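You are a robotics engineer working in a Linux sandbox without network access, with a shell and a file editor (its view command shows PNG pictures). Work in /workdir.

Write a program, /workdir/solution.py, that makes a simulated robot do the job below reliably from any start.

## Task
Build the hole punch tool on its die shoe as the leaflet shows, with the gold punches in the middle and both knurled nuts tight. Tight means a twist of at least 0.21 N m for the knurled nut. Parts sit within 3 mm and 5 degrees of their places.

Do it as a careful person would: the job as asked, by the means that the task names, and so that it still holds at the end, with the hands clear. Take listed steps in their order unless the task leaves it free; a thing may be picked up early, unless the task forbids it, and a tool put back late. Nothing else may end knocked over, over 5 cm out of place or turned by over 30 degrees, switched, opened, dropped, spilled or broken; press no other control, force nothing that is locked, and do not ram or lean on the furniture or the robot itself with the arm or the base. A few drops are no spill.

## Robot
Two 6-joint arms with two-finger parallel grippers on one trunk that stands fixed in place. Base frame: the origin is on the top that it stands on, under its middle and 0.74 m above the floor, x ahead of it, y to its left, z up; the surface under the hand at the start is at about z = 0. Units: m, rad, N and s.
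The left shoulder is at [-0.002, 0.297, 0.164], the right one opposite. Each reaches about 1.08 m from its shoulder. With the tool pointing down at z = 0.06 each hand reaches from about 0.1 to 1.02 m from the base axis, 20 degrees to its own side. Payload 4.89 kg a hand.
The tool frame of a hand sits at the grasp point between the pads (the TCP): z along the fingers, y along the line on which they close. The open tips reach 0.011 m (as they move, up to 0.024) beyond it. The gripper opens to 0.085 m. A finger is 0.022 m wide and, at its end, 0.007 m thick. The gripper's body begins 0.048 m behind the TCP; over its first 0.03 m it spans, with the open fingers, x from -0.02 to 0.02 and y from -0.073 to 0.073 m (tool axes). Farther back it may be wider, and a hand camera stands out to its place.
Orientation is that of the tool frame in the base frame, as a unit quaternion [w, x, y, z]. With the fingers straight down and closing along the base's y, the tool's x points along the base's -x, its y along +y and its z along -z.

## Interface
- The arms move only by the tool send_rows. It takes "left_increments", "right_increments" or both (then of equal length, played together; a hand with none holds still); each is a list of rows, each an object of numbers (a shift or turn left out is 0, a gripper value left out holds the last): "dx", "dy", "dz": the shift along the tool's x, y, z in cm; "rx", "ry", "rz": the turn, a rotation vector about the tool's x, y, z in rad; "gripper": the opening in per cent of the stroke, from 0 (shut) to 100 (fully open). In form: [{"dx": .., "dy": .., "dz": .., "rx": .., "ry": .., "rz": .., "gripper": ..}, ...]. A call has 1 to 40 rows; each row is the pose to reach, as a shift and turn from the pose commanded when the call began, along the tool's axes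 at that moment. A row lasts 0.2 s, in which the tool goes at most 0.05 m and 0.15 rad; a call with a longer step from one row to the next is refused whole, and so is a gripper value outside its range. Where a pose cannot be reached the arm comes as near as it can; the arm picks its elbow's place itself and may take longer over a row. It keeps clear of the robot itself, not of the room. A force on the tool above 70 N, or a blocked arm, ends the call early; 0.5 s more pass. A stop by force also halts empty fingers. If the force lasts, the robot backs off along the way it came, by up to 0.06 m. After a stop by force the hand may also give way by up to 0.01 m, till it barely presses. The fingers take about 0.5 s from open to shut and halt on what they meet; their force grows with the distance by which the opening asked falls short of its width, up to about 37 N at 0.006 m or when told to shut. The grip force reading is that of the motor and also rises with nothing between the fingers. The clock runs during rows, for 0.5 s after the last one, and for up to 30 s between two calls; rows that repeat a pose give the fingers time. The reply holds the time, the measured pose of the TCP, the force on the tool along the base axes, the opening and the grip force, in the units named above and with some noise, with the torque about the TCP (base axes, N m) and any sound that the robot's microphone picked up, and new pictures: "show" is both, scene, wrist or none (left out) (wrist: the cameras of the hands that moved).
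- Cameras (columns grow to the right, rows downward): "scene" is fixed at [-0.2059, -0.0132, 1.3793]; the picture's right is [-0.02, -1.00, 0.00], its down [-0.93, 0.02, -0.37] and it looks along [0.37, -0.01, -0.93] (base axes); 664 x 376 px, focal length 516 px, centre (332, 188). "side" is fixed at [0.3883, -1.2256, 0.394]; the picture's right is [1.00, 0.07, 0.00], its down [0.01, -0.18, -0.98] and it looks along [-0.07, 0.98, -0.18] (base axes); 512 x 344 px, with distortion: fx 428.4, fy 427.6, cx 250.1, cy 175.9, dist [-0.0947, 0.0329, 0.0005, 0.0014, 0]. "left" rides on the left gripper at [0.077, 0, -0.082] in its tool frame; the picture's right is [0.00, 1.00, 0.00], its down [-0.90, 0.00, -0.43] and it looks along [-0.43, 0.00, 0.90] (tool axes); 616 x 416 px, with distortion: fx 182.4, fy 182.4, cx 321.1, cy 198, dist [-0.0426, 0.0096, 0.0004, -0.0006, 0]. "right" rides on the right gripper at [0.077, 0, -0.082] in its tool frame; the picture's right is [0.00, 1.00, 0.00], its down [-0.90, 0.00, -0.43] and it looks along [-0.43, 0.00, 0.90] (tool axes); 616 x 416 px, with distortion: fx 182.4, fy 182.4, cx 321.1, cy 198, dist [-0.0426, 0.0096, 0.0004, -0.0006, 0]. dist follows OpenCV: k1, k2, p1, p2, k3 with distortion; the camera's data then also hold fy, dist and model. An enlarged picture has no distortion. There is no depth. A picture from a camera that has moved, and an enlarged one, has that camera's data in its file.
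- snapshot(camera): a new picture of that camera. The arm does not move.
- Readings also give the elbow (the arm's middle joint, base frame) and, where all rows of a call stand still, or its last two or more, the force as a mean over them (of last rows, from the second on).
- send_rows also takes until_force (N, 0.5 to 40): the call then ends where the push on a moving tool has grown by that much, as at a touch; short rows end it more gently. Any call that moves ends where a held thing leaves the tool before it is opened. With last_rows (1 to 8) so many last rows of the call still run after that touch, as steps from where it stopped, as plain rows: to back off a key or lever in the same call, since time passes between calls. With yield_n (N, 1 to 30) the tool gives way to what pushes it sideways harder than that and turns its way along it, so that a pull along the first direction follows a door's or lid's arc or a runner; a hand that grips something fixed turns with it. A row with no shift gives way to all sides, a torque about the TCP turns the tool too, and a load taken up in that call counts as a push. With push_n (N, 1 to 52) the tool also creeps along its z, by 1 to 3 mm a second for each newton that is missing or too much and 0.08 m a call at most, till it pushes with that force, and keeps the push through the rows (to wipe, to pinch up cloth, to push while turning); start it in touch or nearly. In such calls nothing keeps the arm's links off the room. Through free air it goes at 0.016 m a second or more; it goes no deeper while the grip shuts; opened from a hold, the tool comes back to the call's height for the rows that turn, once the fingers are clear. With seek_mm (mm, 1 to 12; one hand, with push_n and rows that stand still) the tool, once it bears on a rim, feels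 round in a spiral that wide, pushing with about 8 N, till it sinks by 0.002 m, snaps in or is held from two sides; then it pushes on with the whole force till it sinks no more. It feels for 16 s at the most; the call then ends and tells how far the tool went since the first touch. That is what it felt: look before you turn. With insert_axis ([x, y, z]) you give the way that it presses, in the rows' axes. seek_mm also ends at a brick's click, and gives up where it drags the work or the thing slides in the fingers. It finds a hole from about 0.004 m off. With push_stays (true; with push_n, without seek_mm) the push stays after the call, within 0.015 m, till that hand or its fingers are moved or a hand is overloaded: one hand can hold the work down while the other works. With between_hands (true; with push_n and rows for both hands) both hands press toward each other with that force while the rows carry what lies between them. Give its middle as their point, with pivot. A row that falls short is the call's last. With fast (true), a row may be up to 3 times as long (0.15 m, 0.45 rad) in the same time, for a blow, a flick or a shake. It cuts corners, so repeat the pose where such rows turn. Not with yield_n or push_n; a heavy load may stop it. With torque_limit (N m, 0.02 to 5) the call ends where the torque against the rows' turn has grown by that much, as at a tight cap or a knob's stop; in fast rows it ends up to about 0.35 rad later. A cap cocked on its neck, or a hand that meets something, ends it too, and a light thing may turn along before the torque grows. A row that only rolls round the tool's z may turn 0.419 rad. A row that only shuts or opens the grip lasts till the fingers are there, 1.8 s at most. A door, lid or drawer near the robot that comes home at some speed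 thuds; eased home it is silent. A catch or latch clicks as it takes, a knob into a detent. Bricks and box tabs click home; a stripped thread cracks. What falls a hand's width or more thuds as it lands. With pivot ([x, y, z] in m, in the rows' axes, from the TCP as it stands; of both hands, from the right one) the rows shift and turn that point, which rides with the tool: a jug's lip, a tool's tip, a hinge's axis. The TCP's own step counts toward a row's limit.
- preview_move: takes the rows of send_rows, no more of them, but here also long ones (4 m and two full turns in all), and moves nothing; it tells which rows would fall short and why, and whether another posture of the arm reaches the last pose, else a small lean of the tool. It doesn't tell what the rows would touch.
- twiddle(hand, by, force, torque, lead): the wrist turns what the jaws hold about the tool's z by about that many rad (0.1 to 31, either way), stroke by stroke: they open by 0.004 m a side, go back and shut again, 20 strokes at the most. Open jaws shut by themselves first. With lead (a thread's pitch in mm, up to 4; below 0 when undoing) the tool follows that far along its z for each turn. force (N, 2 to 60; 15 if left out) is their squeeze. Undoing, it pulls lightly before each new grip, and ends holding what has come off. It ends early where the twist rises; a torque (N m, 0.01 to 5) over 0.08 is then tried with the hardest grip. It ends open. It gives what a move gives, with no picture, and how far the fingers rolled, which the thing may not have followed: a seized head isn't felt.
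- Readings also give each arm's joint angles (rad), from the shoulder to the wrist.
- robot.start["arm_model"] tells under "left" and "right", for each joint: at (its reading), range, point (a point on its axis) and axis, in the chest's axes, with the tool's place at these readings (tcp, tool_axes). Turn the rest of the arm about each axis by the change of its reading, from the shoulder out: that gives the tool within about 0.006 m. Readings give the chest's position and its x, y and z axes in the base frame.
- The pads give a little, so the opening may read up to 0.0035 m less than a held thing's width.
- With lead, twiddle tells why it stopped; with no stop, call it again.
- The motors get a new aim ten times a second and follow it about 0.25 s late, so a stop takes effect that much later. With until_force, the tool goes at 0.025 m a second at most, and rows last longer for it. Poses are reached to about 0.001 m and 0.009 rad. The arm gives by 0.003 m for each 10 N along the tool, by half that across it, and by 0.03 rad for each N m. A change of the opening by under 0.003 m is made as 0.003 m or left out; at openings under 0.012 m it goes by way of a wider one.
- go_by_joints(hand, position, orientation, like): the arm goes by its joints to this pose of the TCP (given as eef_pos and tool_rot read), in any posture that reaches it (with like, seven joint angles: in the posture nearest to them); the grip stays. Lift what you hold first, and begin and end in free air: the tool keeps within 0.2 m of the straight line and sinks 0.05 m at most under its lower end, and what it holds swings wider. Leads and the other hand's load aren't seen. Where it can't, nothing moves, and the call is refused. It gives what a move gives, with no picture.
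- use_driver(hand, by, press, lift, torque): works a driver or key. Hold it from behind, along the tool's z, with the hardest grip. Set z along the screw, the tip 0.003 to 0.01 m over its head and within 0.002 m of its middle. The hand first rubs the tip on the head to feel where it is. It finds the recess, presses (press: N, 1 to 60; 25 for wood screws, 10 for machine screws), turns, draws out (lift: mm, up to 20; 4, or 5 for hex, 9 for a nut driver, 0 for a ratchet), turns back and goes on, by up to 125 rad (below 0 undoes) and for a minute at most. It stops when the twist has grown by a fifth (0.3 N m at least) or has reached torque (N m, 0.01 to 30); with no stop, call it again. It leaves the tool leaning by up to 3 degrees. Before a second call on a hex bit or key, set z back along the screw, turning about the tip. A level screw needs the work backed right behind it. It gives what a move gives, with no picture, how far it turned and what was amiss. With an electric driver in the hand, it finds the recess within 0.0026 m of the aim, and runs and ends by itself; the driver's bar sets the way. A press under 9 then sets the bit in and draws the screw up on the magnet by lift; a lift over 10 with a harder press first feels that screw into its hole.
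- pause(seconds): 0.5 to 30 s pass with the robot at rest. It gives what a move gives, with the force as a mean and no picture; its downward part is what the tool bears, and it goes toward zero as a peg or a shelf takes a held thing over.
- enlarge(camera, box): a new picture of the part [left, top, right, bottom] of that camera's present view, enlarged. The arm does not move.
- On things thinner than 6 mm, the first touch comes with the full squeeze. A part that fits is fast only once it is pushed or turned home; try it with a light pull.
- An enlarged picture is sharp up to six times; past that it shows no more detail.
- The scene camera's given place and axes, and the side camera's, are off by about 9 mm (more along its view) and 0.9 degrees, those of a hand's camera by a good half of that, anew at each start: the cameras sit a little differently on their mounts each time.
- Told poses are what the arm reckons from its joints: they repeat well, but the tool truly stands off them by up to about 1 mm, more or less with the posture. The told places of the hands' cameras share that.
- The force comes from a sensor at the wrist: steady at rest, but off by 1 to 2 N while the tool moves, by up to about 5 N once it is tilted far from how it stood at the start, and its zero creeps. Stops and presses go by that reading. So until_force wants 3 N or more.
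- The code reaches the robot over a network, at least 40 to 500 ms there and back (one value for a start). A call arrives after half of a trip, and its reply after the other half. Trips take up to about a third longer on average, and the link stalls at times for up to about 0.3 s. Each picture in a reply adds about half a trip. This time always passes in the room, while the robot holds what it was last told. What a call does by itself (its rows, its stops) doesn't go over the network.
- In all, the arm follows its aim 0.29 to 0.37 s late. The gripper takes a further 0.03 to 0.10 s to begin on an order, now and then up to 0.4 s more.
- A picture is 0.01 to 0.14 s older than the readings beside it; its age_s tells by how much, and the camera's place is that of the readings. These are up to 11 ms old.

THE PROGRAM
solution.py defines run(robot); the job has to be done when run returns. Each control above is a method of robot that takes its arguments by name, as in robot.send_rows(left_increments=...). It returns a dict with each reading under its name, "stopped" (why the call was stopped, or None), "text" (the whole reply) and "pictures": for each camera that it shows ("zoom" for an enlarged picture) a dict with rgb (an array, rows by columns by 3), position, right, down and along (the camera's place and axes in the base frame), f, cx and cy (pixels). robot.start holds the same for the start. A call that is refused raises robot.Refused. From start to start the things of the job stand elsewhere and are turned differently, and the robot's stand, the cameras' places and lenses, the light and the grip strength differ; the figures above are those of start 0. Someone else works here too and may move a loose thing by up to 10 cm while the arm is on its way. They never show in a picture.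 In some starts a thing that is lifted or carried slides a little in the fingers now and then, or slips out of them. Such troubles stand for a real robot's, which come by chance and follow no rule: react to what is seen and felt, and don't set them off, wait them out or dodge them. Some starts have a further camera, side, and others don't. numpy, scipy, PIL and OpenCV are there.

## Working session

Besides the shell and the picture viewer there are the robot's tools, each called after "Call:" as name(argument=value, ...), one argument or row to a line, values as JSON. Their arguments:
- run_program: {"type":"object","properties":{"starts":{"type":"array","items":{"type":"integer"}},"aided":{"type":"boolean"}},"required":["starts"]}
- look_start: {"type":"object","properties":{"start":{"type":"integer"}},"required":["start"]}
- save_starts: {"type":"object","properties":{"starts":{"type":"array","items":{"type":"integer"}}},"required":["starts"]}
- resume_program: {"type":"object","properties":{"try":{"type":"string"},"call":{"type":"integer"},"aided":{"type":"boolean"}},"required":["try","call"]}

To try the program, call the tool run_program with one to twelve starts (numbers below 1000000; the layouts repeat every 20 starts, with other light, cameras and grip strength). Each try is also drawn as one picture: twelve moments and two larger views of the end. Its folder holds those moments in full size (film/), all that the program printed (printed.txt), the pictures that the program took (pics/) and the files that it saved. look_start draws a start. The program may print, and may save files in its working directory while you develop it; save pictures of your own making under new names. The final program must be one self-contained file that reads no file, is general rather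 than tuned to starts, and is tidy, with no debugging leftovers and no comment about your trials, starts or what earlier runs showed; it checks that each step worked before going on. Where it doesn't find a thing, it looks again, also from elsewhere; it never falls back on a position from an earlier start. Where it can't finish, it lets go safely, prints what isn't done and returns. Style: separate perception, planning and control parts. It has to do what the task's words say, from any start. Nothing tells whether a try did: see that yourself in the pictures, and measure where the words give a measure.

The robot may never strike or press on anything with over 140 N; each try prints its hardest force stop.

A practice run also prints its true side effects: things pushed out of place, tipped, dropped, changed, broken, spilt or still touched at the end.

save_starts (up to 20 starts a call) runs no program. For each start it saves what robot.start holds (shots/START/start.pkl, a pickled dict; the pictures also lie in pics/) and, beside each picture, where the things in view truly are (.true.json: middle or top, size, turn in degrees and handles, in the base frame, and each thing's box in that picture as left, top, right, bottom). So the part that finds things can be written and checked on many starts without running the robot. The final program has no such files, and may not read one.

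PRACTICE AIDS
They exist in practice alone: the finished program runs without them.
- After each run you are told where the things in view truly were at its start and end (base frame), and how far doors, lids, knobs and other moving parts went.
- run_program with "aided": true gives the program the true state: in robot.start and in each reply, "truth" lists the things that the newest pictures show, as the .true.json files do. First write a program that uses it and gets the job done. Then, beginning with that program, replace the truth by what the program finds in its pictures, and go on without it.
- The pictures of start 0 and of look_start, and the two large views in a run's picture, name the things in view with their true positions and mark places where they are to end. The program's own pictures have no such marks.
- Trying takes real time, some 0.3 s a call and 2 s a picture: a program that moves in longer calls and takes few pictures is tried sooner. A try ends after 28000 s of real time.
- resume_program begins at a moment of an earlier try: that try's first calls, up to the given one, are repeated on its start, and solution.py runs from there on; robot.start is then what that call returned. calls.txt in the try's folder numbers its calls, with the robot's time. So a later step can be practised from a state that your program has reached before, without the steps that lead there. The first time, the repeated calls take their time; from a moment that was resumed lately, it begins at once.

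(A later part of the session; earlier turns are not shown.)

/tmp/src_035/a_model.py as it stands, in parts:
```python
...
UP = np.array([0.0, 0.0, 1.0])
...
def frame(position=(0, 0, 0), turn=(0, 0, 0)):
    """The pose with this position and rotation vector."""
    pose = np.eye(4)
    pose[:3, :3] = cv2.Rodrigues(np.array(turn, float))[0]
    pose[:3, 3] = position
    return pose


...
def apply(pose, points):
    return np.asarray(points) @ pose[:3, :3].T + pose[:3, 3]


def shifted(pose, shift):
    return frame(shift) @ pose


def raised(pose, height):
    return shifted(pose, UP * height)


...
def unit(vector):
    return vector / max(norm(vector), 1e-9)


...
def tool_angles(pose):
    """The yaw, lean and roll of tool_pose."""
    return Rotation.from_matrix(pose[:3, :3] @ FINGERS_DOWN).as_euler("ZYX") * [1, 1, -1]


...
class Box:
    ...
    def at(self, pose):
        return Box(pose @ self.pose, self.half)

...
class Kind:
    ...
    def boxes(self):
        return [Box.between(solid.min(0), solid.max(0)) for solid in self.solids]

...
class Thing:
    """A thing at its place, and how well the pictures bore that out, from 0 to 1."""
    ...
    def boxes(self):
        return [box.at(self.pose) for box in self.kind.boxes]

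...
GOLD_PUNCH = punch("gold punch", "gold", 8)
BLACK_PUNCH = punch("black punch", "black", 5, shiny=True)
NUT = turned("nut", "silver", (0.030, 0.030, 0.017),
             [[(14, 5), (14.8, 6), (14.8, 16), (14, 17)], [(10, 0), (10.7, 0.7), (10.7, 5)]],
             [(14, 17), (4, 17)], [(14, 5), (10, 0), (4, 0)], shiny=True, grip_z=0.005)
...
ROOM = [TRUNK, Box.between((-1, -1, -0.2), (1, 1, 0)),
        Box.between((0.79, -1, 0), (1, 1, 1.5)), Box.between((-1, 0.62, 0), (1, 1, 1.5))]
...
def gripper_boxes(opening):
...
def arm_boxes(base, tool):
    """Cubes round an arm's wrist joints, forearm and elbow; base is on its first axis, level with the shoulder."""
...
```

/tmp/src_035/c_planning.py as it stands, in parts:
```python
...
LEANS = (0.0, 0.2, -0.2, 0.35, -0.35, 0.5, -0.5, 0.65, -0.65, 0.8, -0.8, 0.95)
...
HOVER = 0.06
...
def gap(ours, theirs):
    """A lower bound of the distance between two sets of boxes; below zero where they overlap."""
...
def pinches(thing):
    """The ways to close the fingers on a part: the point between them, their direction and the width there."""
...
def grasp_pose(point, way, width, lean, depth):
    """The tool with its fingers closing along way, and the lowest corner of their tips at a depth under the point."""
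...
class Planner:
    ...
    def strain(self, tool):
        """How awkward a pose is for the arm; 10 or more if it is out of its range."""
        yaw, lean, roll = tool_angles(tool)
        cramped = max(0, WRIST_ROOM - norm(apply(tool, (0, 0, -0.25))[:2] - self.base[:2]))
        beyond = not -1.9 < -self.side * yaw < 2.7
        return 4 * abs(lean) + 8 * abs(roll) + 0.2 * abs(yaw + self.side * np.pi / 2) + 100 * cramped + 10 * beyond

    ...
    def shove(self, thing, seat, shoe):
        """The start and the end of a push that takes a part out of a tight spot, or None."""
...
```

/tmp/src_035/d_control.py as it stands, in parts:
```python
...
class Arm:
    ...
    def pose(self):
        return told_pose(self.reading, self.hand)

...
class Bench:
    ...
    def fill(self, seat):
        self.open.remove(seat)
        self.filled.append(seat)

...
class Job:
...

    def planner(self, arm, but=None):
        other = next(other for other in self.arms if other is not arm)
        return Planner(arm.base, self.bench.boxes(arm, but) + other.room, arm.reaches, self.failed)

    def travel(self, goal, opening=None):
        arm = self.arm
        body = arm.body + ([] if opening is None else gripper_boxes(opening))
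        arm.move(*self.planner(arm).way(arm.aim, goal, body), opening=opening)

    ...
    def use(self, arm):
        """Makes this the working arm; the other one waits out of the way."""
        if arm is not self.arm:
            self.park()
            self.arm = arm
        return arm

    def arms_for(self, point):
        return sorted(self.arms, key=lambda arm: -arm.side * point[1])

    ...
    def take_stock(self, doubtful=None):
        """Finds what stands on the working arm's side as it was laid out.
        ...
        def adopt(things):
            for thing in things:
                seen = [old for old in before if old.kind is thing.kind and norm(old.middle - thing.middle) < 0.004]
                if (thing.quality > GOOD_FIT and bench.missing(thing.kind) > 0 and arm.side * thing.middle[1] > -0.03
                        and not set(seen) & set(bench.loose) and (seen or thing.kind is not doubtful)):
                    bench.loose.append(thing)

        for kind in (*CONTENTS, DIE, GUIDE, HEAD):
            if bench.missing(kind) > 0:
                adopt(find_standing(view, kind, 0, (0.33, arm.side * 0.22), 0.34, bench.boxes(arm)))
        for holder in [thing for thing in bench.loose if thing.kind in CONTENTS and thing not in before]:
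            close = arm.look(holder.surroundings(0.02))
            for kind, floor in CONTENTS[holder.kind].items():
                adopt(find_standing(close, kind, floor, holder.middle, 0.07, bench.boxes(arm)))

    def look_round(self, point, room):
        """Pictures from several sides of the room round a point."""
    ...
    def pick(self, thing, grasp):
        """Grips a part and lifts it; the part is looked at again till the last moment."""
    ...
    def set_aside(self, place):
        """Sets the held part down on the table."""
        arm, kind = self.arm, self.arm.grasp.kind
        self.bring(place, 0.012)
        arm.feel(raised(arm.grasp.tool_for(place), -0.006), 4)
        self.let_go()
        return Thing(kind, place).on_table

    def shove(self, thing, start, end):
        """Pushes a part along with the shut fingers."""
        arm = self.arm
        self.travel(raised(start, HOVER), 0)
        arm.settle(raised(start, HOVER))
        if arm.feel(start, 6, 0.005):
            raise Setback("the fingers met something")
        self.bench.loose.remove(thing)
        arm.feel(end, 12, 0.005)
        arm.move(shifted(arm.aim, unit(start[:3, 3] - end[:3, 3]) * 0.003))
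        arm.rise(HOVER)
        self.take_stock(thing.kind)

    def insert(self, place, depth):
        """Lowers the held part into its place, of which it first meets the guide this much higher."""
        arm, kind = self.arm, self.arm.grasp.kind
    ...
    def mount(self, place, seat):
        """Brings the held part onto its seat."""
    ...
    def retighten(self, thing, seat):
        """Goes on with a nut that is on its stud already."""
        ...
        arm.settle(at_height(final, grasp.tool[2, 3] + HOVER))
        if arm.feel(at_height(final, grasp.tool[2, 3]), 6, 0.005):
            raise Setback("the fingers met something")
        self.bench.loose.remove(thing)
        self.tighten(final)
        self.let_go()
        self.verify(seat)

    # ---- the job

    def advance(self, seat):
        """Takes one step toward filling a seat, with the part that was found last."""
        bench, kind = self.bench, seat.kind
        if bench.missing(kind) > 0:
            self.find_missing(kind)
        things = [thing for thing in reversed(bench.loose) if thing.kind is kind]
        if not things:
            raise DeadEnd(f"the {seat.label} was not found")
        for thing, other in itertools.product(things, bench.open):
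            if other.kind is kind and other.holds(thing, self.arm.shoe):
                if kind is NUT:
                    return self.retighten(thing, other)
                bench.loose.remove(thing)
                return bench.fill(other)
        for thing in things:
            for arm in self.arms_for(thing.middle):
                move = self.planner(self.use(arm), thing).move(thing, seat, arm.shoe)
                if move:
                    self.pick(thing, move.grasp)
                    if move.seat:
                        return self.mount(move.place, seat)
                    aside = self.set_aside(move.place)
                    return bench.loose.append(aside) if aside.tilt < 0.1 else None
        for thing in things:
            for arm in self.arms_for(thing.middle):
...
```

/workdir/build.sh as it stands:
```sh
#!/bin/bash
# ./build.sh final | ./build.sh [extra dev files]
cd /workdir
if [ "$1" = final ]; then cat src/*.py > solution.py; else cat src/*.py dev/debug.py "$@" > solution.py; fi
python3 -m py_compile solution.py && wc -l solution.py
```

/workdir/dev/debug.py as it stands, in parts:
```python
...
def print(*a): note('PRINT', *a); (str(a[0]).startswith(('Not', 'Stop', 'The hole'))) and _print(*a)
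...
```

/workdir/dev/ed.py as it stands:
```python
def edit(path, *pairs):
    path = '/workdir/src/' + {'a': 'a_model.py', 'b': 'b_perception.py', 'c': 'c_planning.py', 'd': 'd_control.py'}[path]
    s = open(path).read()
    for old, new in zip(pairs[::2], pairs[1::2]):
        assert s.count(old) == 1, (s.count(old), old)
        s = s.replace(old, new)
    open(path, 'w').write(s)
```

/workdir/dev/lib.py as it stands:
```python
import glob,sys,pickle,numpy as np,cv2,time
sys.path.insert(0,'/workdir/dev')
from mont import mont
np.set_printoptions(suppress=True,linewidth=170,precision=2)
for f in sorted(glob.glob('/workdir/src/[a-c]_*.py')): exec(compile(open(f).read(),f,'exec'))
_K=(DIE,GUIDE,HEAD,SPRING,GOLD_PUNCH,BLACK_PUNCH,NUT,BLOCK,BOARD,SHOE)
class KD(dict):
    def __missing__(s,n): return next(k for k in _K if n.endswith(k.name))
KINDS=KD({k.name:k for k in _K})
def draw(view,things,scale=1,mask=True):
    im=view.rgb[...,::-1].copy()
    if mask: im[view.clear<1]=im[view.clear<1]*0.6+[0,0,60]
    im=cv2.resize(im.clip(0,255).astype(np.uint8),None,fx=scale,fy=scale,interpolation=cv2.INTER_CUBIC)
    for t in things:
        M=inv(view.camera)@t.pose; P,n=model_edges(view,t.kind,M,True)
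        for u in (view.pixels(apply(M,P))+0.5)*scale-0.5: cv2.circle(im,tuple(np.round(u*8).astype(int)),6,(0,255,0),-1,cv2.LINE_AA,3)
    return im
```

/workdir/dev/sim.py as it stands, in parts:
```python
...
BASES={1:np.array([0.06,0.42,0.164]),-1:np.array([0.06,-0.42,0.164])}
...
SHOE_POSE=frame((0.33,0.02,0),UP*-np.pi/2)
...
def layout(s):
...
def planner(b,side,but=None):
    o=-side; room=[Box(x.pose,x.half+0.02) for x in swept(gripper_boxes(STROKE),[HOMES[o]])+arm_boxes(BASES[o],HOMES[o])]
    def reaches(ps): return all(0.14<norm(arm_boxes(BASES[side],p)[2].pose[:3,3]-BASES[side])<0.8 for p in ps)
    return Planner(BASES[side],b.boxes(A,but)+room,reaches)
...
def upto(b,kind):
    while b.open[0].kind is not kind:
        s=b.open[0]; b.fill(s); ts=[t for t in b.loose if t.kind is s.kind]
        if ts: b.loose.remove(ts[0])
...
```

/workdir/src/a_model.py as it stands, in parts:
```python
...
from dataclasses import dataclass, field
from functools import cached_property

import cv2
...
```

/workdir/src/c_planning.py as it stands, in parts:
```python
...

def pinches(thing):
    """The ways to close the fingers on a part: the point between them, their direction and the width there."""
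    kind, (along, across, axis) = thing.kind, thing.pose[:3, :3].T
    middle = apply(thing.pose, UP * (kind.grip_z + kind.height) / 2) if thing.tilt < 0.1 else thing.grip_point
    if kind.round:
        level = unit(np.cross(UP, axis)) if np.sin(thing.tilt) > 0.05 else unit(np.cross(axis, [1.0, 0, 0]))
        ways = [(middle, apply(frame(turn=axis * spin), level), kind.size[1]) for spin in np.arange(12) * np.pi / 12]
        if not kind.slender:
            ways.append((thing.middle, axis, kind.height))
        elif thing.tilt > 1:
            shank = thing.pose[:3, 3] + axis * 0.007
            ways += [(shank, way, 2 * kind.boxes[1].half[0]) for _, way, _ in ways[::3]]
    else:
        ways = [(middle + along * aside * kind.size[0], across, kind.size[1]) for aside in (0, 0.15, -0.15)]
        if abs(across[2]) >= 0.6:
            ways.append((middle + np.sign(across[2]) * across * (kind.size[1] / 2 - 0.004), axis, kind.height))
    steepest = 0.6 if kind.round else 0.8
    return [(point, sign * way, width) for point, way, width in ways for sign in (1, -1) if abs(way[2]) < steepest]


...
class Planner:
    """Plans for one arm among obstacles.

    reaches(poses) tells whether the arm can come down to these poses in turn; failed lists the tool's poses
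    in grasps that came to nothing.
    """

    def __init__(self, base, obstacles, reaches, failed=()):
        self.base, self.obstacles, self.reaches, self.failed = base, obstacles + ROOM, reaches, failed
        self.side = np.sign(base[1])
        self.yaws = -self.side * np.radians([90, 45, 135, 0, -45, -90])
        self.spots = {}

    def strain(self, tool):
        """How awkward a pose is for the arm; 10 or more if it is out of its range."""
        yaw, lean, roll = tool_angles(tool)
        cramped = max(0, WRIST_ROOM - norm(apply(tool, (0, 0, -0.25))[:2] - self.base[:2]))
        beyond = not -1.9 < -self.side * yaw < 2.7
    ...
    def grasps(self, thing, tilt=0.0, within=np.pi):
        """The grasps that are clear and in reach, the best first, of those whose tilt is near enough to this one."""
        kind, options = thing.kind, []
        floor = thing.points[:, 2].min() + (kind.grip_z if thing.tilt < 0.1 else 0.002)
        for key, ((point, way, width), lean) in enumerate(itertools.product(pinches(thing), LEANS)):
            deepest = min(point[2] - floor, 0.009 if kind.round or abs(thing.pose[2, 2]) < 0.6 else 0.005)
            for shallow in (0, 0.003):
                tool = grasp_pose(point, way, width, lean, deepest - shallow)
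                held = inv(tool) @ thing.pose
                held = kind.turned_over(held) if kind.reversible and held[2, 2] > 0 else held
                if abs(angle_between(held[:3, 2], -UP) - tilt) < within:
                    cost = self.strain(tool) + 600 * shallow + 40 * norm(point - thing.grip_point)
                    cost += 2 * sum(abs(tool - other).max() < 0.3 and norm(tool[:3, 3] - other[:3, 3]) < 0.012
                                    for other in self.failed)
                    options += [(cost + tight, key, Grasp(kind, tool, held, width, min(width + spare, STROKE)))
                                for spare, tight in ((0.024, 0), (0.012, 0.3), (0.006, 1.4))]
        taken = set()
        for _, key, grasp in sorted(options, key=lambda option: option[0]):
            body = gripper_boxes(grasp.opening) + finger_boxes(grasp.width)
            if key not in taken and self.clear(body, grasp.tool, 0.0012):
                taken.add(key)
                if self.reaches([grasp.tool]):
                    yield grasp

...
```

```bash
cd /workdir/dev; python3 show.py 036_start302 84,88,89,90; cat case.py | head -60; sed -n 1,60p sim.py
```

```text
from sim import *
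def case(s,kind,p,tilt,yaw,spin=0,n=0):
    b=layout(s); upto(b,kind)
    if n: b.fill(b.open[0]); b.loose.remove([t for t in b.loose if t.kind is kind][0])
    b.loose.remove([t for t in b.loose if t.kind is kind][0])
    t=Thing(kind,frame(turn=UP*np.radians(yaw))@frame(turn=(0,np.radians(tilt),0))@frame(turn=UP*np.radians(spin)))
    t=Thing(kind,shifted(t.pose,np.r_[p,0]-t.middle)).on_table; b.loose.append(t); t0=time.time()
    print(s,kind.name,p,tilt,'gap %.0f'%(1000*gap(t.boxes,b.boxes(A,t))),*chain(b,t,b.open[0]),'t %.0f'%(time.time()-t0),flush=True)
case(14,BLACK_PUNCH,(0.3585,-0.0785),180,0,n=1)
case(17,BLACK_PUNCH,(0.480,-0.0226),90,8,n=1)
case(2,BLACK_PUNCH,(0.478,-0.0705),90,7,n=1)
case(19,HEAD,(0.3944,0.0786),90,13,90)
case(19,HEAD,(0.43,0.25),90,13,90)
case(3,DIE,(0.2,0.2),90,13,90)
case(3,DIE,(0.2,0.2),180,13,90)
case(3,GUIDE,(0.26,0.2),65,0,90)
case(11,GOLD_PUNCH,(0.3277,-0.1046),83,173,n=1)
case(11,GOLD_PUNCH,(0.344,-0.1055),83,174,n=1)
from lib import *
import json
exec(open('/workdir/src/d_control.py').read())
BASES={1:np.array([0.06,0.42,0.164]),-1:np.array([0.06,-0.42,0.164])}
HOMES={s:tool_pose((0.33,s*0.26,0.34)) for s in (1,-1)}
SHOE_POSE=frame((0.33,0.02,0),UP*-np.pi/2)
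class A: shoe=SHOE_POSE
def layout(s):
    T={}
    for f in glob.glob(f'/workdir/shots/{s}/pics/*.true.json'):
        for t in json.load(open(f))['things']: T[(t['name'],tuple(t['centre']))]=t
    b=Bench()
    for t in T.values():
        c=np.array(t['centre']); yaw=np.radians(t['yaw'])
        if t['name']=='leaflet':
            d=np.array([np.cos(yaw),np.sin(yaw),0]); n=np.array([-d[1],d[0],0]); m=c*[1,1,0]-n*0.0965
            b.leaflet=[leaflet_box(np.array([m+d*0.21,m-d*0.21]))]; continue
        k=KINDS[t['name']]; z=0 if k is BOARD else c[2]-k.height/2
        b.loose.append(Thing(k,frame((*c[:2],z),UP*yaw*(not k.round))))
    return b
def planner(b,side,but=None):
    o=-side; room=[Box(x.pose,x.half+0.02) for x in swept(gripper_boxes(STROKE),[HOMES[o]])+arm_boxes(BASES[o],HOMES[o])]
    def reaches(ps): return all(0.14<norm(arm_boxes(BASES[side],p)[2].pose[:3,3]-BASES[side])<0.8 for p in ps)
    return Planner(BASES[side],b.boxes(A,but)+room,reaches)
def elbow(side,start,way): return max(abs(arm_boxes(BASES[side],p)[-1].pose[1,3]) for p in through(start,way,0.02,0.1))
def plan(b,thing,seat):
    for side in sorted((1,-1),key=lambda s:-s*thing.middle[1]):
        m=planner(b,side,thing).move(thing,seat,SHOE_POSE)
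        if m: return side,m
    for side in sorted((1,-1),key=lambda s:-s*thing.middle[1]):
        m=planner(b,side,thing).shove(thing,seat,SHOE_POSE)
        if m: return side,m
    return 0,None
def chain(b,thing,seat):
    out=[]; ey=0
    for k in range(7):
        side,m=plan(b,thing,seat)
        if m is None: return out+['STUCK'],ey
        b.loose.remove(thing)
        if not isinstance(m,Move):
            d=m[1][:3,3]-m[0][:3,3]; out.append('shove%d'%(norm(d)*1000)); thing=Thing(thing.kind,shifted(thing.pose,d-unit(d)*0.005)); b.loose.append(thing); continue
        p=planner(b,side); g=m.grasp; a=raised(g.tool,HOVER); z=raised(g.tool_for(m.place),0.05)
        ey=max(ey,elbow(side,HOMES[side],p.way(HOMES[side],a,gripper_boxes(g.opening))),elbow(side,a,p.way(a,z,gripper_boxes(g.width)+Thing(g.kind,g.held).boxes)))
        out.append('%s%.0f>%.0f%s'%('L' if side>0 else 'R',np.degrees(tool_angles(g.tool)[1]),np.degrees(tool_angles(z)[1]),'' if m.seat else '(t%.0f)'%np.degrees(Thing(g.kind,m.place).tilt)))
        if m.seat: return out,ey
        thing=Thing(g.kind,m.place).on_table; b.loose.append(thing)
    return out+['LOOP'],ey
def upto(b,kind):
    while b.open[0].kind is not kind:
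        s=b.open[0]; b.fill(s); ts=[t for t in b.loose if t.kind is s.kind]
        if ts: b.loose.remove(ts[0])
if __name__=='__main__':
  if sys.argv[1]=='nat':
    for s in range(20):
        b=layout(s); res=[]; E=0; t0=time.time()
        while b.open:
            seat=b.open[0]; ts=[t for t in b.loose if t.kind is seat.kind]
            if ts:
                o,e=chain(b,ts[0],seat); E=max(E,e)
                if o not in (['L0>0'],['R0>0'],['L-0>-0'],['R-0>-0'],['L-0>0'],['R-0>0'],['L0>-0'],['R0>-0']): res.append((seat.kind.name,o))
```

View /workdir/pics/m.png

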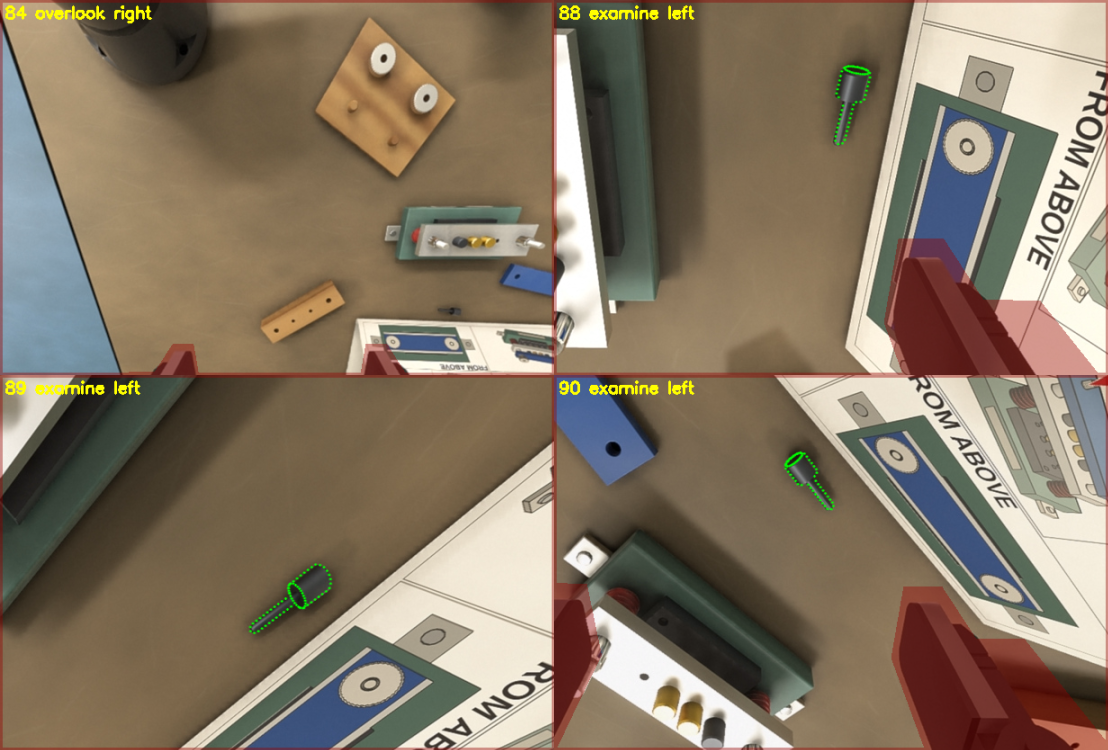

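```bash
cd /workdir; grep -A6 -h -E "move (black|gold) punch.*w 40/" runs/02[2-9]_*/notes.txt runs/032_*/notes.txt | grep -v stock | cut -c1-165 | sed 's/  */ /g' | head -70; cat dev/exp.py | head -40
```

```text
 move black punch [407.2 -23.9 7.4] tilt 91 yaw 42 q 0.72 | grasp [106.7 -20. 1.4] w 40/46 | to table [ 340. -260. 7.] [45. 0. -0.]
 #131 confirm shift [-0.1 -0.1 0. ] turn [ 0. 0. -17.7] q 0.89
 #132 confirm shift [-0.3 -0.1 0. ] turn [ 0. 0. -11.7] q 0.55
 gripped 14.3 [-0.3 -0.2 3.1] 39.70
PRINT The left black punch: the fingers did not close on it
--
 move black punch [418.3 -17. 7.5] tilt 91 yaw 9 q 0.66 | grasp [109.2 -11.5 1.5] w 40/64 | to table [ 340. -260. 7.] [45. 0. -0.]
 #140 confirm shift [-0.1 -0.5 0. ] turn [ 0. 0. -14.6] q 0.85
 #141 confirm shift [-0.2 -0. 0. ] turn [ 0. -0. -7.6] q 0.87
 gripped 40.1 [-0.5 -0.3 -0.8] 39.60
 #142 check_grasp shift [-0.1 -0. -0. ] turn [ 0. 0. -0.] q 0.88
 #143 check_grasp shift [ 0. -0. 0.] turn [ 0. -0. 0.] q 0.86
 stop feel the force on the tool changed by as much as was | [ 342.3 -259. 25.9] [-1.4 -1.3 -0.1] w 40.1
--
 move black punch [ 480.2 -124.4 6.9] tilt 90 yaw 174 q 0.71 | grasp [ -2.1 -28.6 -0.4] w 40/52 | to table [ 340. -160. 7.] [45. 0. -0.]
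 #93 confirm shift [1. 0.1 0. ] turn [-0. 0. 19.2] q 0.81
 #94 confirm shift [0. 0. 0.] turn [0. 0. 4.8] q 0.84
 gripped 14.3 [-1.6 0.9 -0.3] 43.10
PRINT The left black punch: the fingers did not close on it
--
 move gold punch [ 323.3 -117.4 6.3] tilt 83 yaw -151 q 0.86 | grasp [138. -28.4 -7.5] w 40/64 | to table [ 440. -120. 7.] [90. 0. -0.]
 #87 confirm shift [-0.6 0.2 0. ] turn [ 0. 0. 12.7] q 0.30
PRINT The left gold punch: it is not where it was
--
 move gold punch [ 323.3 -117.5 6.3] tilt 83 yaw -152 q 0.88 | grasp [-41.9 28.4 7.4] w 40/64 | to table [ 440. -120. 7.] [-0. 0. 0.]
 #95 confirm shift [ 0.3 -0.6 0. ] turn [ 0. 0. -4.5] q 1.00
 #96 confirm shift [-0.2 -0.2 0. ] turn [-0. 0. 3.6] q 0.99
 gripped 14.0 [ 1.3 -2.1 7.1] 24.70
PRINT The left gold punch: the fingers did not close on it
--
 move black punch [489.7 -29.8 7. ] tilt 90 yaw 2 q 0.71 | grasp [ 3.3 -11.5 0.2] w 40/64 | to table [420. -80. 7.] [-0. 0. -0.]
 #144 confirm shift [-0. 0.7 0. ] turn [ -0. -0. -29.] q 0.81
 #145 confirm shift [ 0.2 -0.6 0. ] turn [ 0. -0. 10.1] q 0.86
 gripped 14.0 [-0.9 1.1 7.4] 29.10
PRINT The left black punch: the fingers did not close on it
--
 move black punch [485.1 71.1 7.3] tilt 91 yaw -13 q 0.67 | grasp [ 6.2 -11.5 0.8] w 40/64 | to table [340. 180. 7.] [-45. 0. -0.]
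 #174 confirm shift [-0.6 0.3 0. ] turn [ 0. 0. -8.3] q 0.78
 #175 confirm shift [-0.2 -0. 0. ] turn [ -0. -0. -10.2] q 0.78
 gripped 14.4 [-0.6 0.8 4.8] 29.00
PRINT The left black punch: the fingers did not close on it
left black punch 1158.40 cpu 134.14

np.set_printoptions(suppress=True, precision=1)
def resumed(robot, hand):
    robot.start['pictures'] = robot.snapshot(camera=hand)['pictures']
    robot.start.setdefault('arm_model', {hand: {'point': [[0.06, 0.42 if hand == 'left' else -0.42, 0.0]]}})
    robot.start.setdefault('chest position', [0, 0, 0.164])
    return Arm(robot, hand)
def say(arm, tag):
    s = str(arm.reading.get('stopped')); s = s[s.find('):') + 2:] if '):' in s else s
    print(tag, '%.0f' % arm.reading['clock'], arm.pose[:3, 3] * 1000, arm.force, s[:110])
```

```bash
cd /workdir/dev; sed -n 60,100p sim.py; (timeout 500 python3 sim.py rnd 71 60 tight > /tmp/r1.txt 2>&1 &  timeout 500 python3 sim.py rnd 72 60 tight > /tmp/r2.txt 2>&1; wait); cat /tmp/r1.txt /tmp/r2.txt | cut -c1-150 | tail -40
```

```text
                if o not in (['L0>0'],['R0>0'],['L-0>-0'],['R-0>-0'],['L-0>0'],['R-0>0'],['L0>-0'],['R0>-0']): res.append((seat.kind.name,o))
            b.fill(seat)
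        print(s,'elbow %.3f'%E,'t %.0f'%(time.time()-t0),res)
  else:
    rng=np.random.default_rng(int(sys.argv[2])); 
    for i in range(int(sys.argv[3])):
        s=rng.integers(20); b=layout(s); kind=[SPRING,GOLD_PUNCH,BLACK_PUNCH,NUT,NUT,DIE,GUIDE,HEAD][rng.integers(8)]; upto(b,kind)
        ts=[t for t in b.loose if t.kind is kind]
        if not ts: continue
        b.loose.remove(ts[0]); tilt=0 if not kind.round else rng.choice([t for t in kind.rests if t<3 or not kind.reversible])
        while True:
            p=[rng.uniform(0.13,0.52),rng.uniform(-0.33,0.2) if kind.round else rng.uniform(-0.05,0.36),0]
            t=Thing(kind,frame(p,UP*rng.uniform(-np.pi,np.pi))@frame(turn=(0,tilt,0))).on_table
            g=gap(t.boxes,b.boxes(A))
            if 0<g<(0.003 if i%2 or len(sys.argv)>4 else 1): break
        b.loose.append(t); t0=time.time(); o,e=chain(b,t,b.open[0])
        print(i,'lay',s,kind.name,(t.middle[:2]*1000).round(),'tilt %.0f gap %.0f'%(np.degrees(tilt),g*1000),' '.join(o),'e %.3f t %.0f'%(e,time.time()-t0),flush=True)
20 lay 18 spring [234. 101.] tilt 90 gap 1 L-37>53 e 0.558 t 0
21 lay 9 nut [381. -53.] tilt 90 gap 0 shove34 R0>0(t90) R-37>53(t0) R0>0 e 0.549 t 5
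22 lay 10 die plate [274. 189.] tilt 0 gap 0 L0>0 e 0.497 t 0
23 lay 8 head plate [402. 103.] tilt 0 gap 0 L0>0 e 0.459 t 0
24 lay 5 spring [ 339. -284.] tilt 0 gap 1 R0>0 e 0.456 t 0
25 lay 2 head plate [270. 126.] tilt 0 gap 0 L0>0 e 0.515 t 0
26 lay 12 black punch [283. 106.] tilt 180 gap 0 L0>0(t180) L-37>53(t90) L0>0(t90) L-37>53 e 0.494 t 5
27 lay 19 guide plate [404. -35.] tilt 0 gap 1 R0>0 e 0.462 t 0
28 lay 4 black punch [ 148. -237.] tilt 90 gap 1 R29>29(t90) R-37>53 e 0.483 t 1
29 lay 17 spring [ 273. -127.] tilt 90 gap 1 R-37>0(t90) R37>-53 e 0.459 t 1
30 lay 10 head plate [422. 186.] tilt 0 gap 2 L0>0 e 0.447 t 0
31 lay 6 guide plate [504. 348.] tilt 0 gap 0 L-37>-37 e 0.439 t 0
32 lay 6 black punch [272.  62.] tilt 90 gap 0 L11>11(t90) L-37>53 e 0.486 t 1
33 lay 8 nut [272.  46.] tilt 90 gap 3 L0>0(t90) L-37>53(t0) L0>0 e 0.548 t 1
34 lay 4 nut [ 471. -188.] tilt 0 gap 3 R-11>-11(t0) R0>0 e 0.471 t 1
35 lay 9 nut [495. 119.] tilt 0 gap 1 L-11>-11(t0) L0>0 e 0.469 t 1
36 lay 4 black punch [293. 118.] tilt 90 gap 3 shove34 L0>0(t90) L37>-53 e 0.504 t 7
37 lay 5 spring [325. 186.] tilt 90 gap 0 shove34 L-37>53 e 0.448 t 6
38 lay 8 nut [ 341. -280.] tilt 90 gap 1 shove35 R-37>53(t0) R0>0 e 0.509 t 5
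39 lay 17 gold punch [ 391. -233.] tilt 180 gap 1 R-37>53(t90) R0>0(t90) R-37>53 e 0.513 t 2
40 lay 7 gold punch [375. 126.] tilt 90 gap 2 L-37>53 e 0.450 t 0
41 lay 9 guide plate [385. 125.] tilt 0 gap 2 shove35 L0>0 e 0.466 t 5
42 lay 7 black punch [322. 142.] tilt 90 gap 2 L0>0(t90) L37>-53 e 0.475 t 2
43 lay 15 die plate [376. 193.] tilt 0 gap 0 STUCK e 0.000 t 28
44 lay 18 die plate [269. 120.] tilt 0 gap 0 L54>54(t0) L20>20 e 0.504 t 2
45 lay 14 black punch [437. 102.] tilt 90 gap 1 L0>0(t90) L-37>53 e 0.475 t 1
46 lay 11 head plate [405.  64.] tilt 0 gap 3 L-11>-11 e 0.461 t 0
47 lay 10 black punch [377. -71.] tilt 180 gap 1 R54>-36(t90) R0>0(t90) R37>-53 e 0.471 t 3
48 lay 1 nut [467. -14.] tilt 180 gap 2 R0>0(t180) R-37>53(t90) R-37>53(t0) R0>0 e 0.490 t 2
49 lay 9 spring [390. -36.] tilt 90 gap 2 shove34 R0>0(t90) R-37>53 e 0.465 t 8
50 lay 15 nut [284. -80.] tilt 0 gap 1 R0>0 e 0.490 t 0
51 lay 17 nut [ 478. -190.] tilt 0 gap 2 R0>0 e 0.442 t 0
52 lay 10 die plate [450. 345.] tilt 0 gap 0 L0>0 e 0.439 t 0
53 lay 17 nut [ 209. -137.] tilt 0 gap 1 R0>0 e 0.542 t 0
54 lay 4 black punch [466. 126.] tilt 180 gap 1 L-37>53(t90) L0>0(t90) L37>-53 e 0.483 t 2
55 lay 13 black punch [ 357. -309.] tilt 90 gap 1 R0>0(t90) R-37>53 e 0.448 t 1
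56 lay 0 die plate [224. 147.] tilt 0 gap 1 L0>0 e 0.534 t 0
57 lay 2 nut [282. -71.] tilt 90 gap 1 R-37>53(t0) R0>0 e 0.559 t 0
58 lay 14 guide plate [278. 135.] tilt 0 gap 2 L-11>-11 e 0.486 t 0
59 lay 15 nut [ 262. -247.] tilt 0 gap 2 R0>0 e 0.483 t 0
```

```bash
cd /workdir/dev; wc -l /tmp/r1.txt /tmp/r2.txt; grep -h -E "STUCK|LOOP" /tmp/r1.txt /tmp/r2.txt | cut -c1-150; grep -n "INJ\|left black\|PRINT" ../runs/036_start302/notes.txt | sed -n 1,12p; grep -n -E "^ *(3[0-9][0-9]|2[0-9][0-9])[ :.]" ../runs/036_start302/calls.txt | awk 'NR%12==0' | cut -c1-90 | head -20
```

```text
  60 /tmp/r1.txt
  60 /tmp/r2.txt
 120 total
43 lay 15 die plate [376. 193.] tilt 0 gap 0 STUCK e 0.000 t 28
86:INJ drop black punch at [384.8 -93.1 164.5]
89:PRINT The right black punch: dropped on purpose
118:left black punch 498.10 cpu 11.47
124:INJ drop black punch at [374.3 -36.8 144.5]
127:PRINT The left black punch: dropped on purpose
132:left black punch 528.70 cpu 12.37
140:PRINT The left black punch: the fingers can't get at it
145:left black punch 675.90 cpu 97.50
152:PRINT The left black punch: the fingers can't get at it
157:left black punch 809.40 cpu 182.60
165:PRINT The left black punch: the fingers can't get at it
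170:left black punch 951.10 cpu 266.94
211:211 420.7 s preview_move
223:223 448.8 s send_rows
235:235 473.7 s enlarge
247:247 498.1 s send_rows
259:259 518.0 s send_rows
271:271 535.4 s preview_move
283:283 559.5 s send_rows
295:295 598.7 s preview_move
307:307 634.3 s preview_move
319:319 667.9 s preview_move
331:331 687.7 s send_rows
343:343 724.9 s preview_move
355:355 760.6 s preview_move
367:367 796.1 s preview_move
379:379 815.5 s preview_move
391:391 835.4 s enlarge
```

```bash
cd /workdir/dev && python3 - <<'E'
from ed import edit
edit('c', '''def pinches(thing):
    """The ways to close the fingers on a part: the point between them, their direction and the width there."""
''', '''def pinches(thing, endwise):
    """The ways to close the fingers on a part: the point between them, their direction and the width there.

    A slender part is apt to swing round when it is pinched end to end, so that is offered only if endwise.
    """
''', '''        if not kind.slender:
            ways.append((thing.middle, axis, kind.height))
        elif thing.tilt > 1:
''', '''        if endwise or not kind.slender:
            ways.append((thing.middle, axis, kind.height))
        if kind.slender and thing.tilt > 1:
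''', '''    in grasps that came to nothing.
    """

    def __init__(self, base, obstacles, reaches, failed=()):
        self.base, self.obstacles, self.reaches, self.failed = base, obstacles + ROOM, reaches, failed
''', '''    in grasps that came to nothing; endwise allows the pinch of last resort.
    """

    def __init__(self, base, obstacles, reaches, failed=(), endwise=False):
        self.base, self.obstacles, self.reaches = base, obstacles + ROOM, reaches
        self.failed, self.endwise = failed, endwise
''', '''        for key, ((point, way, width), lean) in enumerate(itertools.product(pinches(thing), LEANS)):
''', '''        for key, ((point, way, width), lean) in enumerate(itertools.product(pinches(thing, self.endwise), LEANS)):
''')
edit('d', '''    def planner(self, arm, but=None):
''', '''    def planner(self, arm, but=None, endwise=False):
''', '''arm.reaches, self.failed)
''', '''arm.reaches, self.failed, endwise)
''', '''    def shove(self, thing, start, end):
        """Pushes a part along with the shut fingers."""
        arm = self.arm
        self.travel(raised(start, HOVER), 0)
''', '''    def shove(self, thing, seat):
        """Pushes a part out of a tight spot with the shut fingers; returns whether there was a way to."""
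        arm = self.arm
        push = self.planner(arm, thing).shove(thing, seat, arm.shoe)
        if push is None:
            return False
        start, end = push
        self.travel(raised(start, HOVER), 0)
''', '''        self.take_stock(thing.kind)

''', '''        self.take_stock(thing.kind)
        return True

''', '''    # ---- the job

''', '''    # ---- the job

    def carry(self, thing, seat, endwise=False):
        """Takes a part to its seat, or to a better place on the table; returns whether there was a way to."""
        move = self.planner(self.arm, thing, endwise).move(thing, seat, self.arm.shoe)
        if move is None:
            return False
        self.pick(thing, move.grasp)
        if move.seat:
            self.mount(move.place, seat)
        else:
            aside = self.set_aside(move.place)
            if aside.tilt < 0.1:
                self.bench.loose.append(aside)
        return True

''', '''        for thing in things:
            for arm in self.arms_for(thing.middle):
                move = self.planner(self.use(arm), thing).move(thing, seat, arm.shoe)
                if move:
                    self.pick(thing, move.grasp)
                    if move.seat:
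                        return self.mount(move.place, seat)
                    aside = self.set_aside(move.place)
                    return bench.loose.append(aside) if aside.tilt < 0.1 else None
        for thing in things:
            for arm in self.arms_for(thing.middle):
                push = self.planner(self.use(arm), thing).shove(thing, seat, arm.shoe)
                if push:
                    return self.shove(thing, *push)
''', '''        for attempt, thing in itertools.product((self.carry, self.shove, partial(self.carry, endwise=True)), things):
            for arm in self.arms_for(thing.middle):
                self.use(arm)
                if attempt(thing, seat):
                    return
''', '''                if kind is NUT:
                    return self.retighten(thing, other)
                bench.loose.remove(thing)
                return bench.fill(other)
''', '''                if kind is NUT:
                    self.retighten(thing, other)
                else:
                    bench.loose.remove(thing)
                    bench.fill(other)
                return
''')
edit('a', "from functools import cached_property\n", "from functools import cached_property, partial\n")
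E
cat > case2.py <<'E'
from sim import *
for s,y in ((2,0.05),(14,0.0),(9,-0.05),(8,0.1)):
  for d in (0.005,0.012,0.025):
    for kind,tilt in ((BLACK_PUNCH,90),(GOLD_PUNCH,83)):
        b=layout(s); upto(b,kind); b.loose.remove([t for t in b.loose if t.kind is kind][0])
        L=b.leaflet[0]; n=unit(L.pose[:3,0]*[1,1,0]); a=L.pose[:3,1]
        foot=apply(L.pose,(-L.half[0]+0.003,0,-L.half[2])); p=foot+a*(y-foot[1])/a[1]-n*d
        t=Thing(kind,frame(turn=UP*np.arctan2(a[1],a[0]))@frame(turn=(0,np.radians(tilt),0)))
        t=Thing(kind,shifted(t.pose,p-t.middle)).on_table; b.loose.append(t); out=[]
        for side in (1,-1):
            pl=planner(b,side,t); pl.endwise=True; m=pl.move(t,b.open[0],SHOE_POSE)
            out.append(None if m is None else (round(m.grasp.width*1000),np.degrees(tool_angles(m.grasp.tool)).round().tolist()))
        print(s,d,kind.name,(p[:2]*1000).round(),out,flush=True)
E
timeout 550 python3 case2.py
```

```text
2 0.005 black punch [490.  50.] [None, None]
2 0.005 gold punch [490.  50.] [None, None]
2 0.012 black punch [483.  51.] [None, None]
2 0.012 gold punch [483.  51.] [None, None]
2 0.025 black punch [470.  51.] [(40, [-3.0, 0.0, -0.0]), (40, [-3.0, 0.0, -0.0])]
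2 0.025 gold punch [470.  51.] [(40, [-3.0, 0.0, -7.0]), (40, [-3.0, 0.0, -7.0])]
14 0.005 black punch [459.  -0.] [None, None]
14 0.005 gold punch [459.  -0.] [None, None]
14 0.012 black punch [452.  -1.] [None, None]
14 0.012 gold punch [452.  -1.] [None, None]
14 0.025 black punch [439.  -1.] [(40, [3.0, 0.0, -0.0]), (40, [3.0, 0.0, -0.0])]
14 0.025 gold punch [439.  -1.] [(40, [3.0, 0.0, -7.0]), (40, [3.0, 0.0, -7.0])]
9 0.005 black punch [512. -50.] [None, None]
9 0.005 gold punch [512. -50.] [None, None]
9 0.012 black punch [505. -50.] [None, None]
9 0.012 gold punch [505. -50.] [(8, [-3.0, -28.0, -8.0]), (8, [-3.0, -28.0, -8.0])]
9 0.025 black punch [492. -50.] [(40, [1.0, 0.0, -0.0]), (40, [1.0, 0.0, -0.0])]
9 0.025 gold punch [492. -50.] [(40, [1.0, 0.0, -7.0]), (40, [1.0, 0.0, -7.0])]
8 0.005 black punch [488. 101.] [None, None]
8 0.005 gold punch [488. 101.] [None, None]
8 0.012 black punch [481. 104.] [None, None]
8 0.012 gold punch [481. 104.] [None, None]
8 0.025 black punch [469. 107.] [(40, [-17.0, 0.0, -0.0]), (5, [-17.0, 0.0, -0.0])]
8 0.025 gold punch [469. 107.] [(40, [-17.0, 0.0, -7.0]), (40, [-17.0, 0.0, -7.0])]
```

```bash
cd /workdir/dev && python3 - <<'E'
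from ed import edit
edit('c', '''        if endwise or not kind.slender:
            ways.append((thing.middle, axis, kind.height))
        if kind.slender and thing.tilt > 1:
            shank = thing.pose[:3, 3] + axis * 0.007
            ways += [(shank, way, 2 * kind.boxes[1].half[0]) for _, way, _ in ways[::3]]
''', '''        if not kind.slender:
            ways.append((thing.middle, axis, kind.height))
        elif endwise:
            ways = [(thing.middle + level * aside, axis, kind.height) for aside in (0, 0.005, -0.005, 0.009, -0.009)]
        elif thing.tilt > 1:
            shank = thing.pose[:3, 3] + axis * 0.007
            ways += [(shank, way, 2 * kind.boxes[1].half[0]) for _, way, _ in ways[::3]]
''')
E
sed -i 's/for d in (0.005,0.012,0.025)/for d in (0.005,0.008,0.012)/' case2.py; timeout 550 python3 case2.py
```

```text
2 0.005 black punch [490.  50.] [None, None]
2 0.005 gold punch [490.  50.] [None, None]
2 0.008 black punch [487.  50.] [None, None]
2 0.008 gold punch [487.  50.] [None, None]
2 0.012 black punch [483.  51.] [None, None]
2 0.012 gold punch [483.  51.] [None, None]
14 0.005 black punch [459.  -0.] [None, None]
14 0.005 gold punch [459.  -0.] [None, None]
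14 0.008 black punch [456.  -0.] [None, None]
14 0.008 gold punch [456.  -0.] [None, None]
14 0.012 black punch [452.  -1.] [None, None]
14 0.012 gold punch [452.  -1.] [None, None]
9 0.005 black punch [512. -50.] [None, None]
9 0.005 gold punch [512. -50.] [None, None]
9 0.008 black punch [509. -50.] [None, None]
9 0.008 gold punch [509. -50.] [None, None]
9 0.012 black punch [505. -50.] [None, None]
9 0.012 gold punch [505. -50.] [None, None]
8 0.005 black punch [488. 101.] [None, None]
8 0.005 gold punch [488. 101.] [None, None]
8 0.008 black punch [485. 102.] [None, None]
8 0.008 gold punch [485. 102.] [None, None]
8 0.012 black punch [481. 104.] [None, None]
8 0.012 gold punch [481. 104.] [None, None]
```

```bash
cd /workdir/dev && cat > case3.py <<'E'
from sim import *
s,y,d,kind,tilt=2,0.05,0.008,BLACK_PUNCH,90
b=layout(s); upto(b,kind); b.loose.remove([t for t in b.loose if t.kind is kind][0])
L=b.leaflet[0]; n=unit(L.pose[:3,0]*[1,1,0]); a=L.pose[:3,1]
foot=apply(L.pose,(-L.half[0]+0.003,0,-L.half[2])); p=foot+a*(y-foot[1])/a[1]-n*d
t=Thing(kind,frame(turn=UP*np.arctan2(a[1],a[0]))@frame(turn=(0,np.radians(tilt),0)))
t=Thing(kind,shifted(t.pose,p-t.middle)).on_table; b.loose.append(t)
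pl=planner(b,1,t); pl.endwise=True
for pt,way,w in pinches(t,True):
  if (pt-t.middle)@n<0.001:
    for lean in (0,0.2,-0.2,-0.35,0.35):
        tool=grasp_pose(pt,way,w,lean,0.005)
        if pl.strain(tool)<10: print('%.0f'%((pt-t.middle)@n*1000),np.degrees(tool_angles(tool)).round(),[round(1000*gap([x.at(tool)],[L])) for x in gripper_boxes(0.052)], '%.0f'%(1000*gap(arm_boxes(BASES[1],tool),pl.obstacles)))
E
python3 case3.py
```

```text
0 [-3.  0. -0.] [-5, 2, -5, 2, 6, -13, 76, 8] 66
0 [-3. 11. -0.] [-2, 0, -2, 0, -3, -33, 61, -20] 28
0 [ -3. -11.  -0.] [-5, 5, -5, 5, 18, 8, 90, 37] 99
0 [ -3. -20.  -0.] [-5, 8, -5, 8, 26, 25, 98, 58] 83
0 [-3. 20. -0.] [-1, -2, -1, -2, -12, -48, 47, -43] -5
-5 [-3.  0. -0.] [0, 7, 0, 7, 11, -9, 81, 12] 70
-5 [-3. 11. -0.] [2, 5, 2, 5, 1, -28, 66, -15] 32
-5 [ -3. -11.  -0.] [0, 10, 0, 10, 22, 13, 94, 41] 103
-5 [ -3. -20.  -0.] [0, 12, 0, 12, 31, 29, 103, 63] 83
-5 [-3. 20. -0.] [3, 3, 3, 3, -7, -43, 52, -39] -1
-9 [-3.  0. -0.] [4, 10, 4, 10, 15, -5, 85, 16] 73
-9 [-3. 11. -0.] [6, 9, 6, 9, 5, -24, 70, -12] 35
-9 [ -3. -11.  -0.] [3, 14, 3, 14, 26, 17, 98, 45] 104
-9 [ -3. -20.  -0.] [4, 16, 4, 16, 35, 33, 106, 66] 83
-9 [-3. 20. -0.] [7, 7, 7, 7, -4, -39, 56, -35] 2
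```

```bash
cd /workdir/dev && python3 - <<'E'
from ed import edit
edit('c', "            ways = [(thing.middle + level * aside, axis", "            ways += [(thing.middle + level * aside, axis")
E
timeout 550 python3 case2.py | cut -c1-110; sed -n 255,266p ../runs/036_start302/calls.txt
```

```text
2 0.005 black punch [490.  50.] [(40, [-3.0, -20.0, -0.0]), (40, [-3.0, -20.0, -0.0])]
2 0.005 gold punch [490.  50.] [None, None]
2 0.008 black punch [487.  50.] [(40, [-3.0, -11.0, -0.0]), (40, [-3.0, -11.0, -0.0])]
2 0.008 gold punch [487.  50.] [(40, [-4.0, -11.0, -7.0]), (40, [-4.0, -11.0, -7.0])]
2 0.012 black punch [483.  51.] [(40, [-3.0, -11.0, -0.0]), (40, [-3.0, -11.0, -0.0])]
2 0.012 gold punch [483.  51.] [(40, [-4.0, -11.0, -7.0]), (40, [-4.0, -11.0, -7.0])]
14 0.005 black punch [459.  -0.] [None, None]
14 0.005 gold punch [459.  -0.] [None, None]
14 0.008 black punch [456.  -0.] [None, None]
14 0.008 gold punch [456.  -0.] [None, None]
14 0.012 black punch [452.  -1.] [None, None]
14 0.012 gold punch [452.  -1.] [None, None]
9 0.005 black punch [512. -50.] [(40, [1.0, -20.0, -0.0]), (40, [1.0, -20.0, -0.0])]
9 0.005 gold punch [512. -50.] [(40, [-3.0, -28.0, -8.0]), (40, [-3.0, -28.0, -8.0])]
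9 0.008 black punch [509. -50.] [(40, [1.0, -11.0, -0.0]), (40, [1.0, -11.0, -0.0])]
9 0.008 gold punch [509. -50.] [(40, [-0.0, -11.0, -7.0]), (40, [-0.0, -11.0, -7.0])]
9 0.012 black punch [505. -50.] [(40, [1.0, -11.0, -0.0]), (40, [1.0, -11.0, -0.0])]
9 0.012 gold punch [505. -50.] [(40, [-0.0, -11.0, -7.0]), (40, [-0.0, -11.0, -7.0])]
8 0.005 black punch [488. 101.] [(40, [-17.0, -20.0, -0.0]), None]
8 0.005 gold punch [488. 101.] [None, None]
8 0.008 black punch [485. 102.] [(40, [-17.0, -11.0, -0.0]), (40, [-17.0, -11.0, -0.0])]
8 0.008 gold punch [485. 102.] [(40, [-18.0, -11.0, -7.0]), (40, [-18.0, -11.0, -7.0])]
8 0.012 black punch [481. 104.] [(40, [-17.0, -11.0, -0.0]), (40, [-17.0, -11.0, -0.0])]
8 0.012 gold punch [481. 104.] [(40, [-18.0, -11.0, -7.0]), (40, [-18.0, -11.0, -7.0])]
255 509.6 s enlarge
256 511.8 s send_rows
257 513.8 s send_rows
258 514.3 s enlarge
259 518.0 s send_rows
260 520.0 s send_rows
261 521.9 s send_rows
262 523.8 s send_rows
263 528.7 s send_rows
264 529.2 s enlarge
265 530.3 s enlarge
266 531.1 s enlarge
```

```bash
cd /workdir; ./build.sh dev/inject.py
```

```text
1833 solution.py
```

Call:
run_program(
  starts=[302],
)

```text
start 302: the program ran to its end; ended at 1332 s after 589 calls; force stops 0; side effects: ds nut0 on the floor; picture: runs/037_start302/film.png
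truly, at the start (base frame, m): black die plate middle [0.22, 0.132, 0.006], turned -83.0 degrees; silver guide plate middle [0.309, 0.267, 0.006], turned -85.0 degrees; blue head plate middle [0.419, 0.209, 0.005], turned -103.0 degrees; thin black punch middle [0.458, -0.206, 0.024], turned -56.0 degrees; thick gold punch middle [0.498, -0.266, 0.024], turned -56.0 degrees; thick gold punch middle [0.438, -0.176, 0.024], turned -56.0 degrees; thin black punch middle [0.478, -0.236, 0.024], turned -56.0 degrees; red die spring middle [0.202, -0.102, 0.023], turned -123.0 degrees; red die spring middle [0.163, -0.163, 0.023], turned -123.0 degrees; knurled nut middle [0.157, -0.073, 0.017], turned -123.0 degrees; knurled nut middle [0.118, -0.133, 0.017], turned -123.0 degrees; leaflet middle [0.594, 0.091, 0.133], turned -93.0 degrees; punch block middle [0.468, -0.221, 0.015], turned -56.0 degrees
truly, at the end (base frame, m): black die plate middle [0.33, 0.02, 0.026], turned -90.0 degrees; silver guide plate middle [0.33, 0.02, 0.056], turned -90.0 degrees; blue head plate middle [0.33, 0.02, 0.082], turned -90.0 degrees; thin black punch middle [0.33, 0.048, 0.056], turned -105.0 degrees; thick gold punch middle [0.33, 0.029, 0.056], turned -47.0 degrees; thick gold punch middle [0.33, 0.01, 0.056], turned -45.0 degrees; thin black punch middle [0.329, -0.009, 0.056], turned -45.0 degrees; red die spring middle [0.329, 0.081, 0.035], turned -121.0 degrees; red die spring middle [0.33, -0.043, 0.035], turned -123.0 degrees; knurled nut middle [-0.816, 0.51, -0.725], turned 126.0 degrees; knurled nut middle [0.33, -0.042, 0.095], turned -113.0 degrees; punch block middle [0.468, -0.221, 0.015], turned -56.0 degrees; parts board middle [0.161, -0.118, 0.011],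 turned -123.0 degrees; leaflet middle [0.594, 0.091, 0.133], turned -93.0 degrees
Stopped: the left nut was not found
Not done: left nut
```

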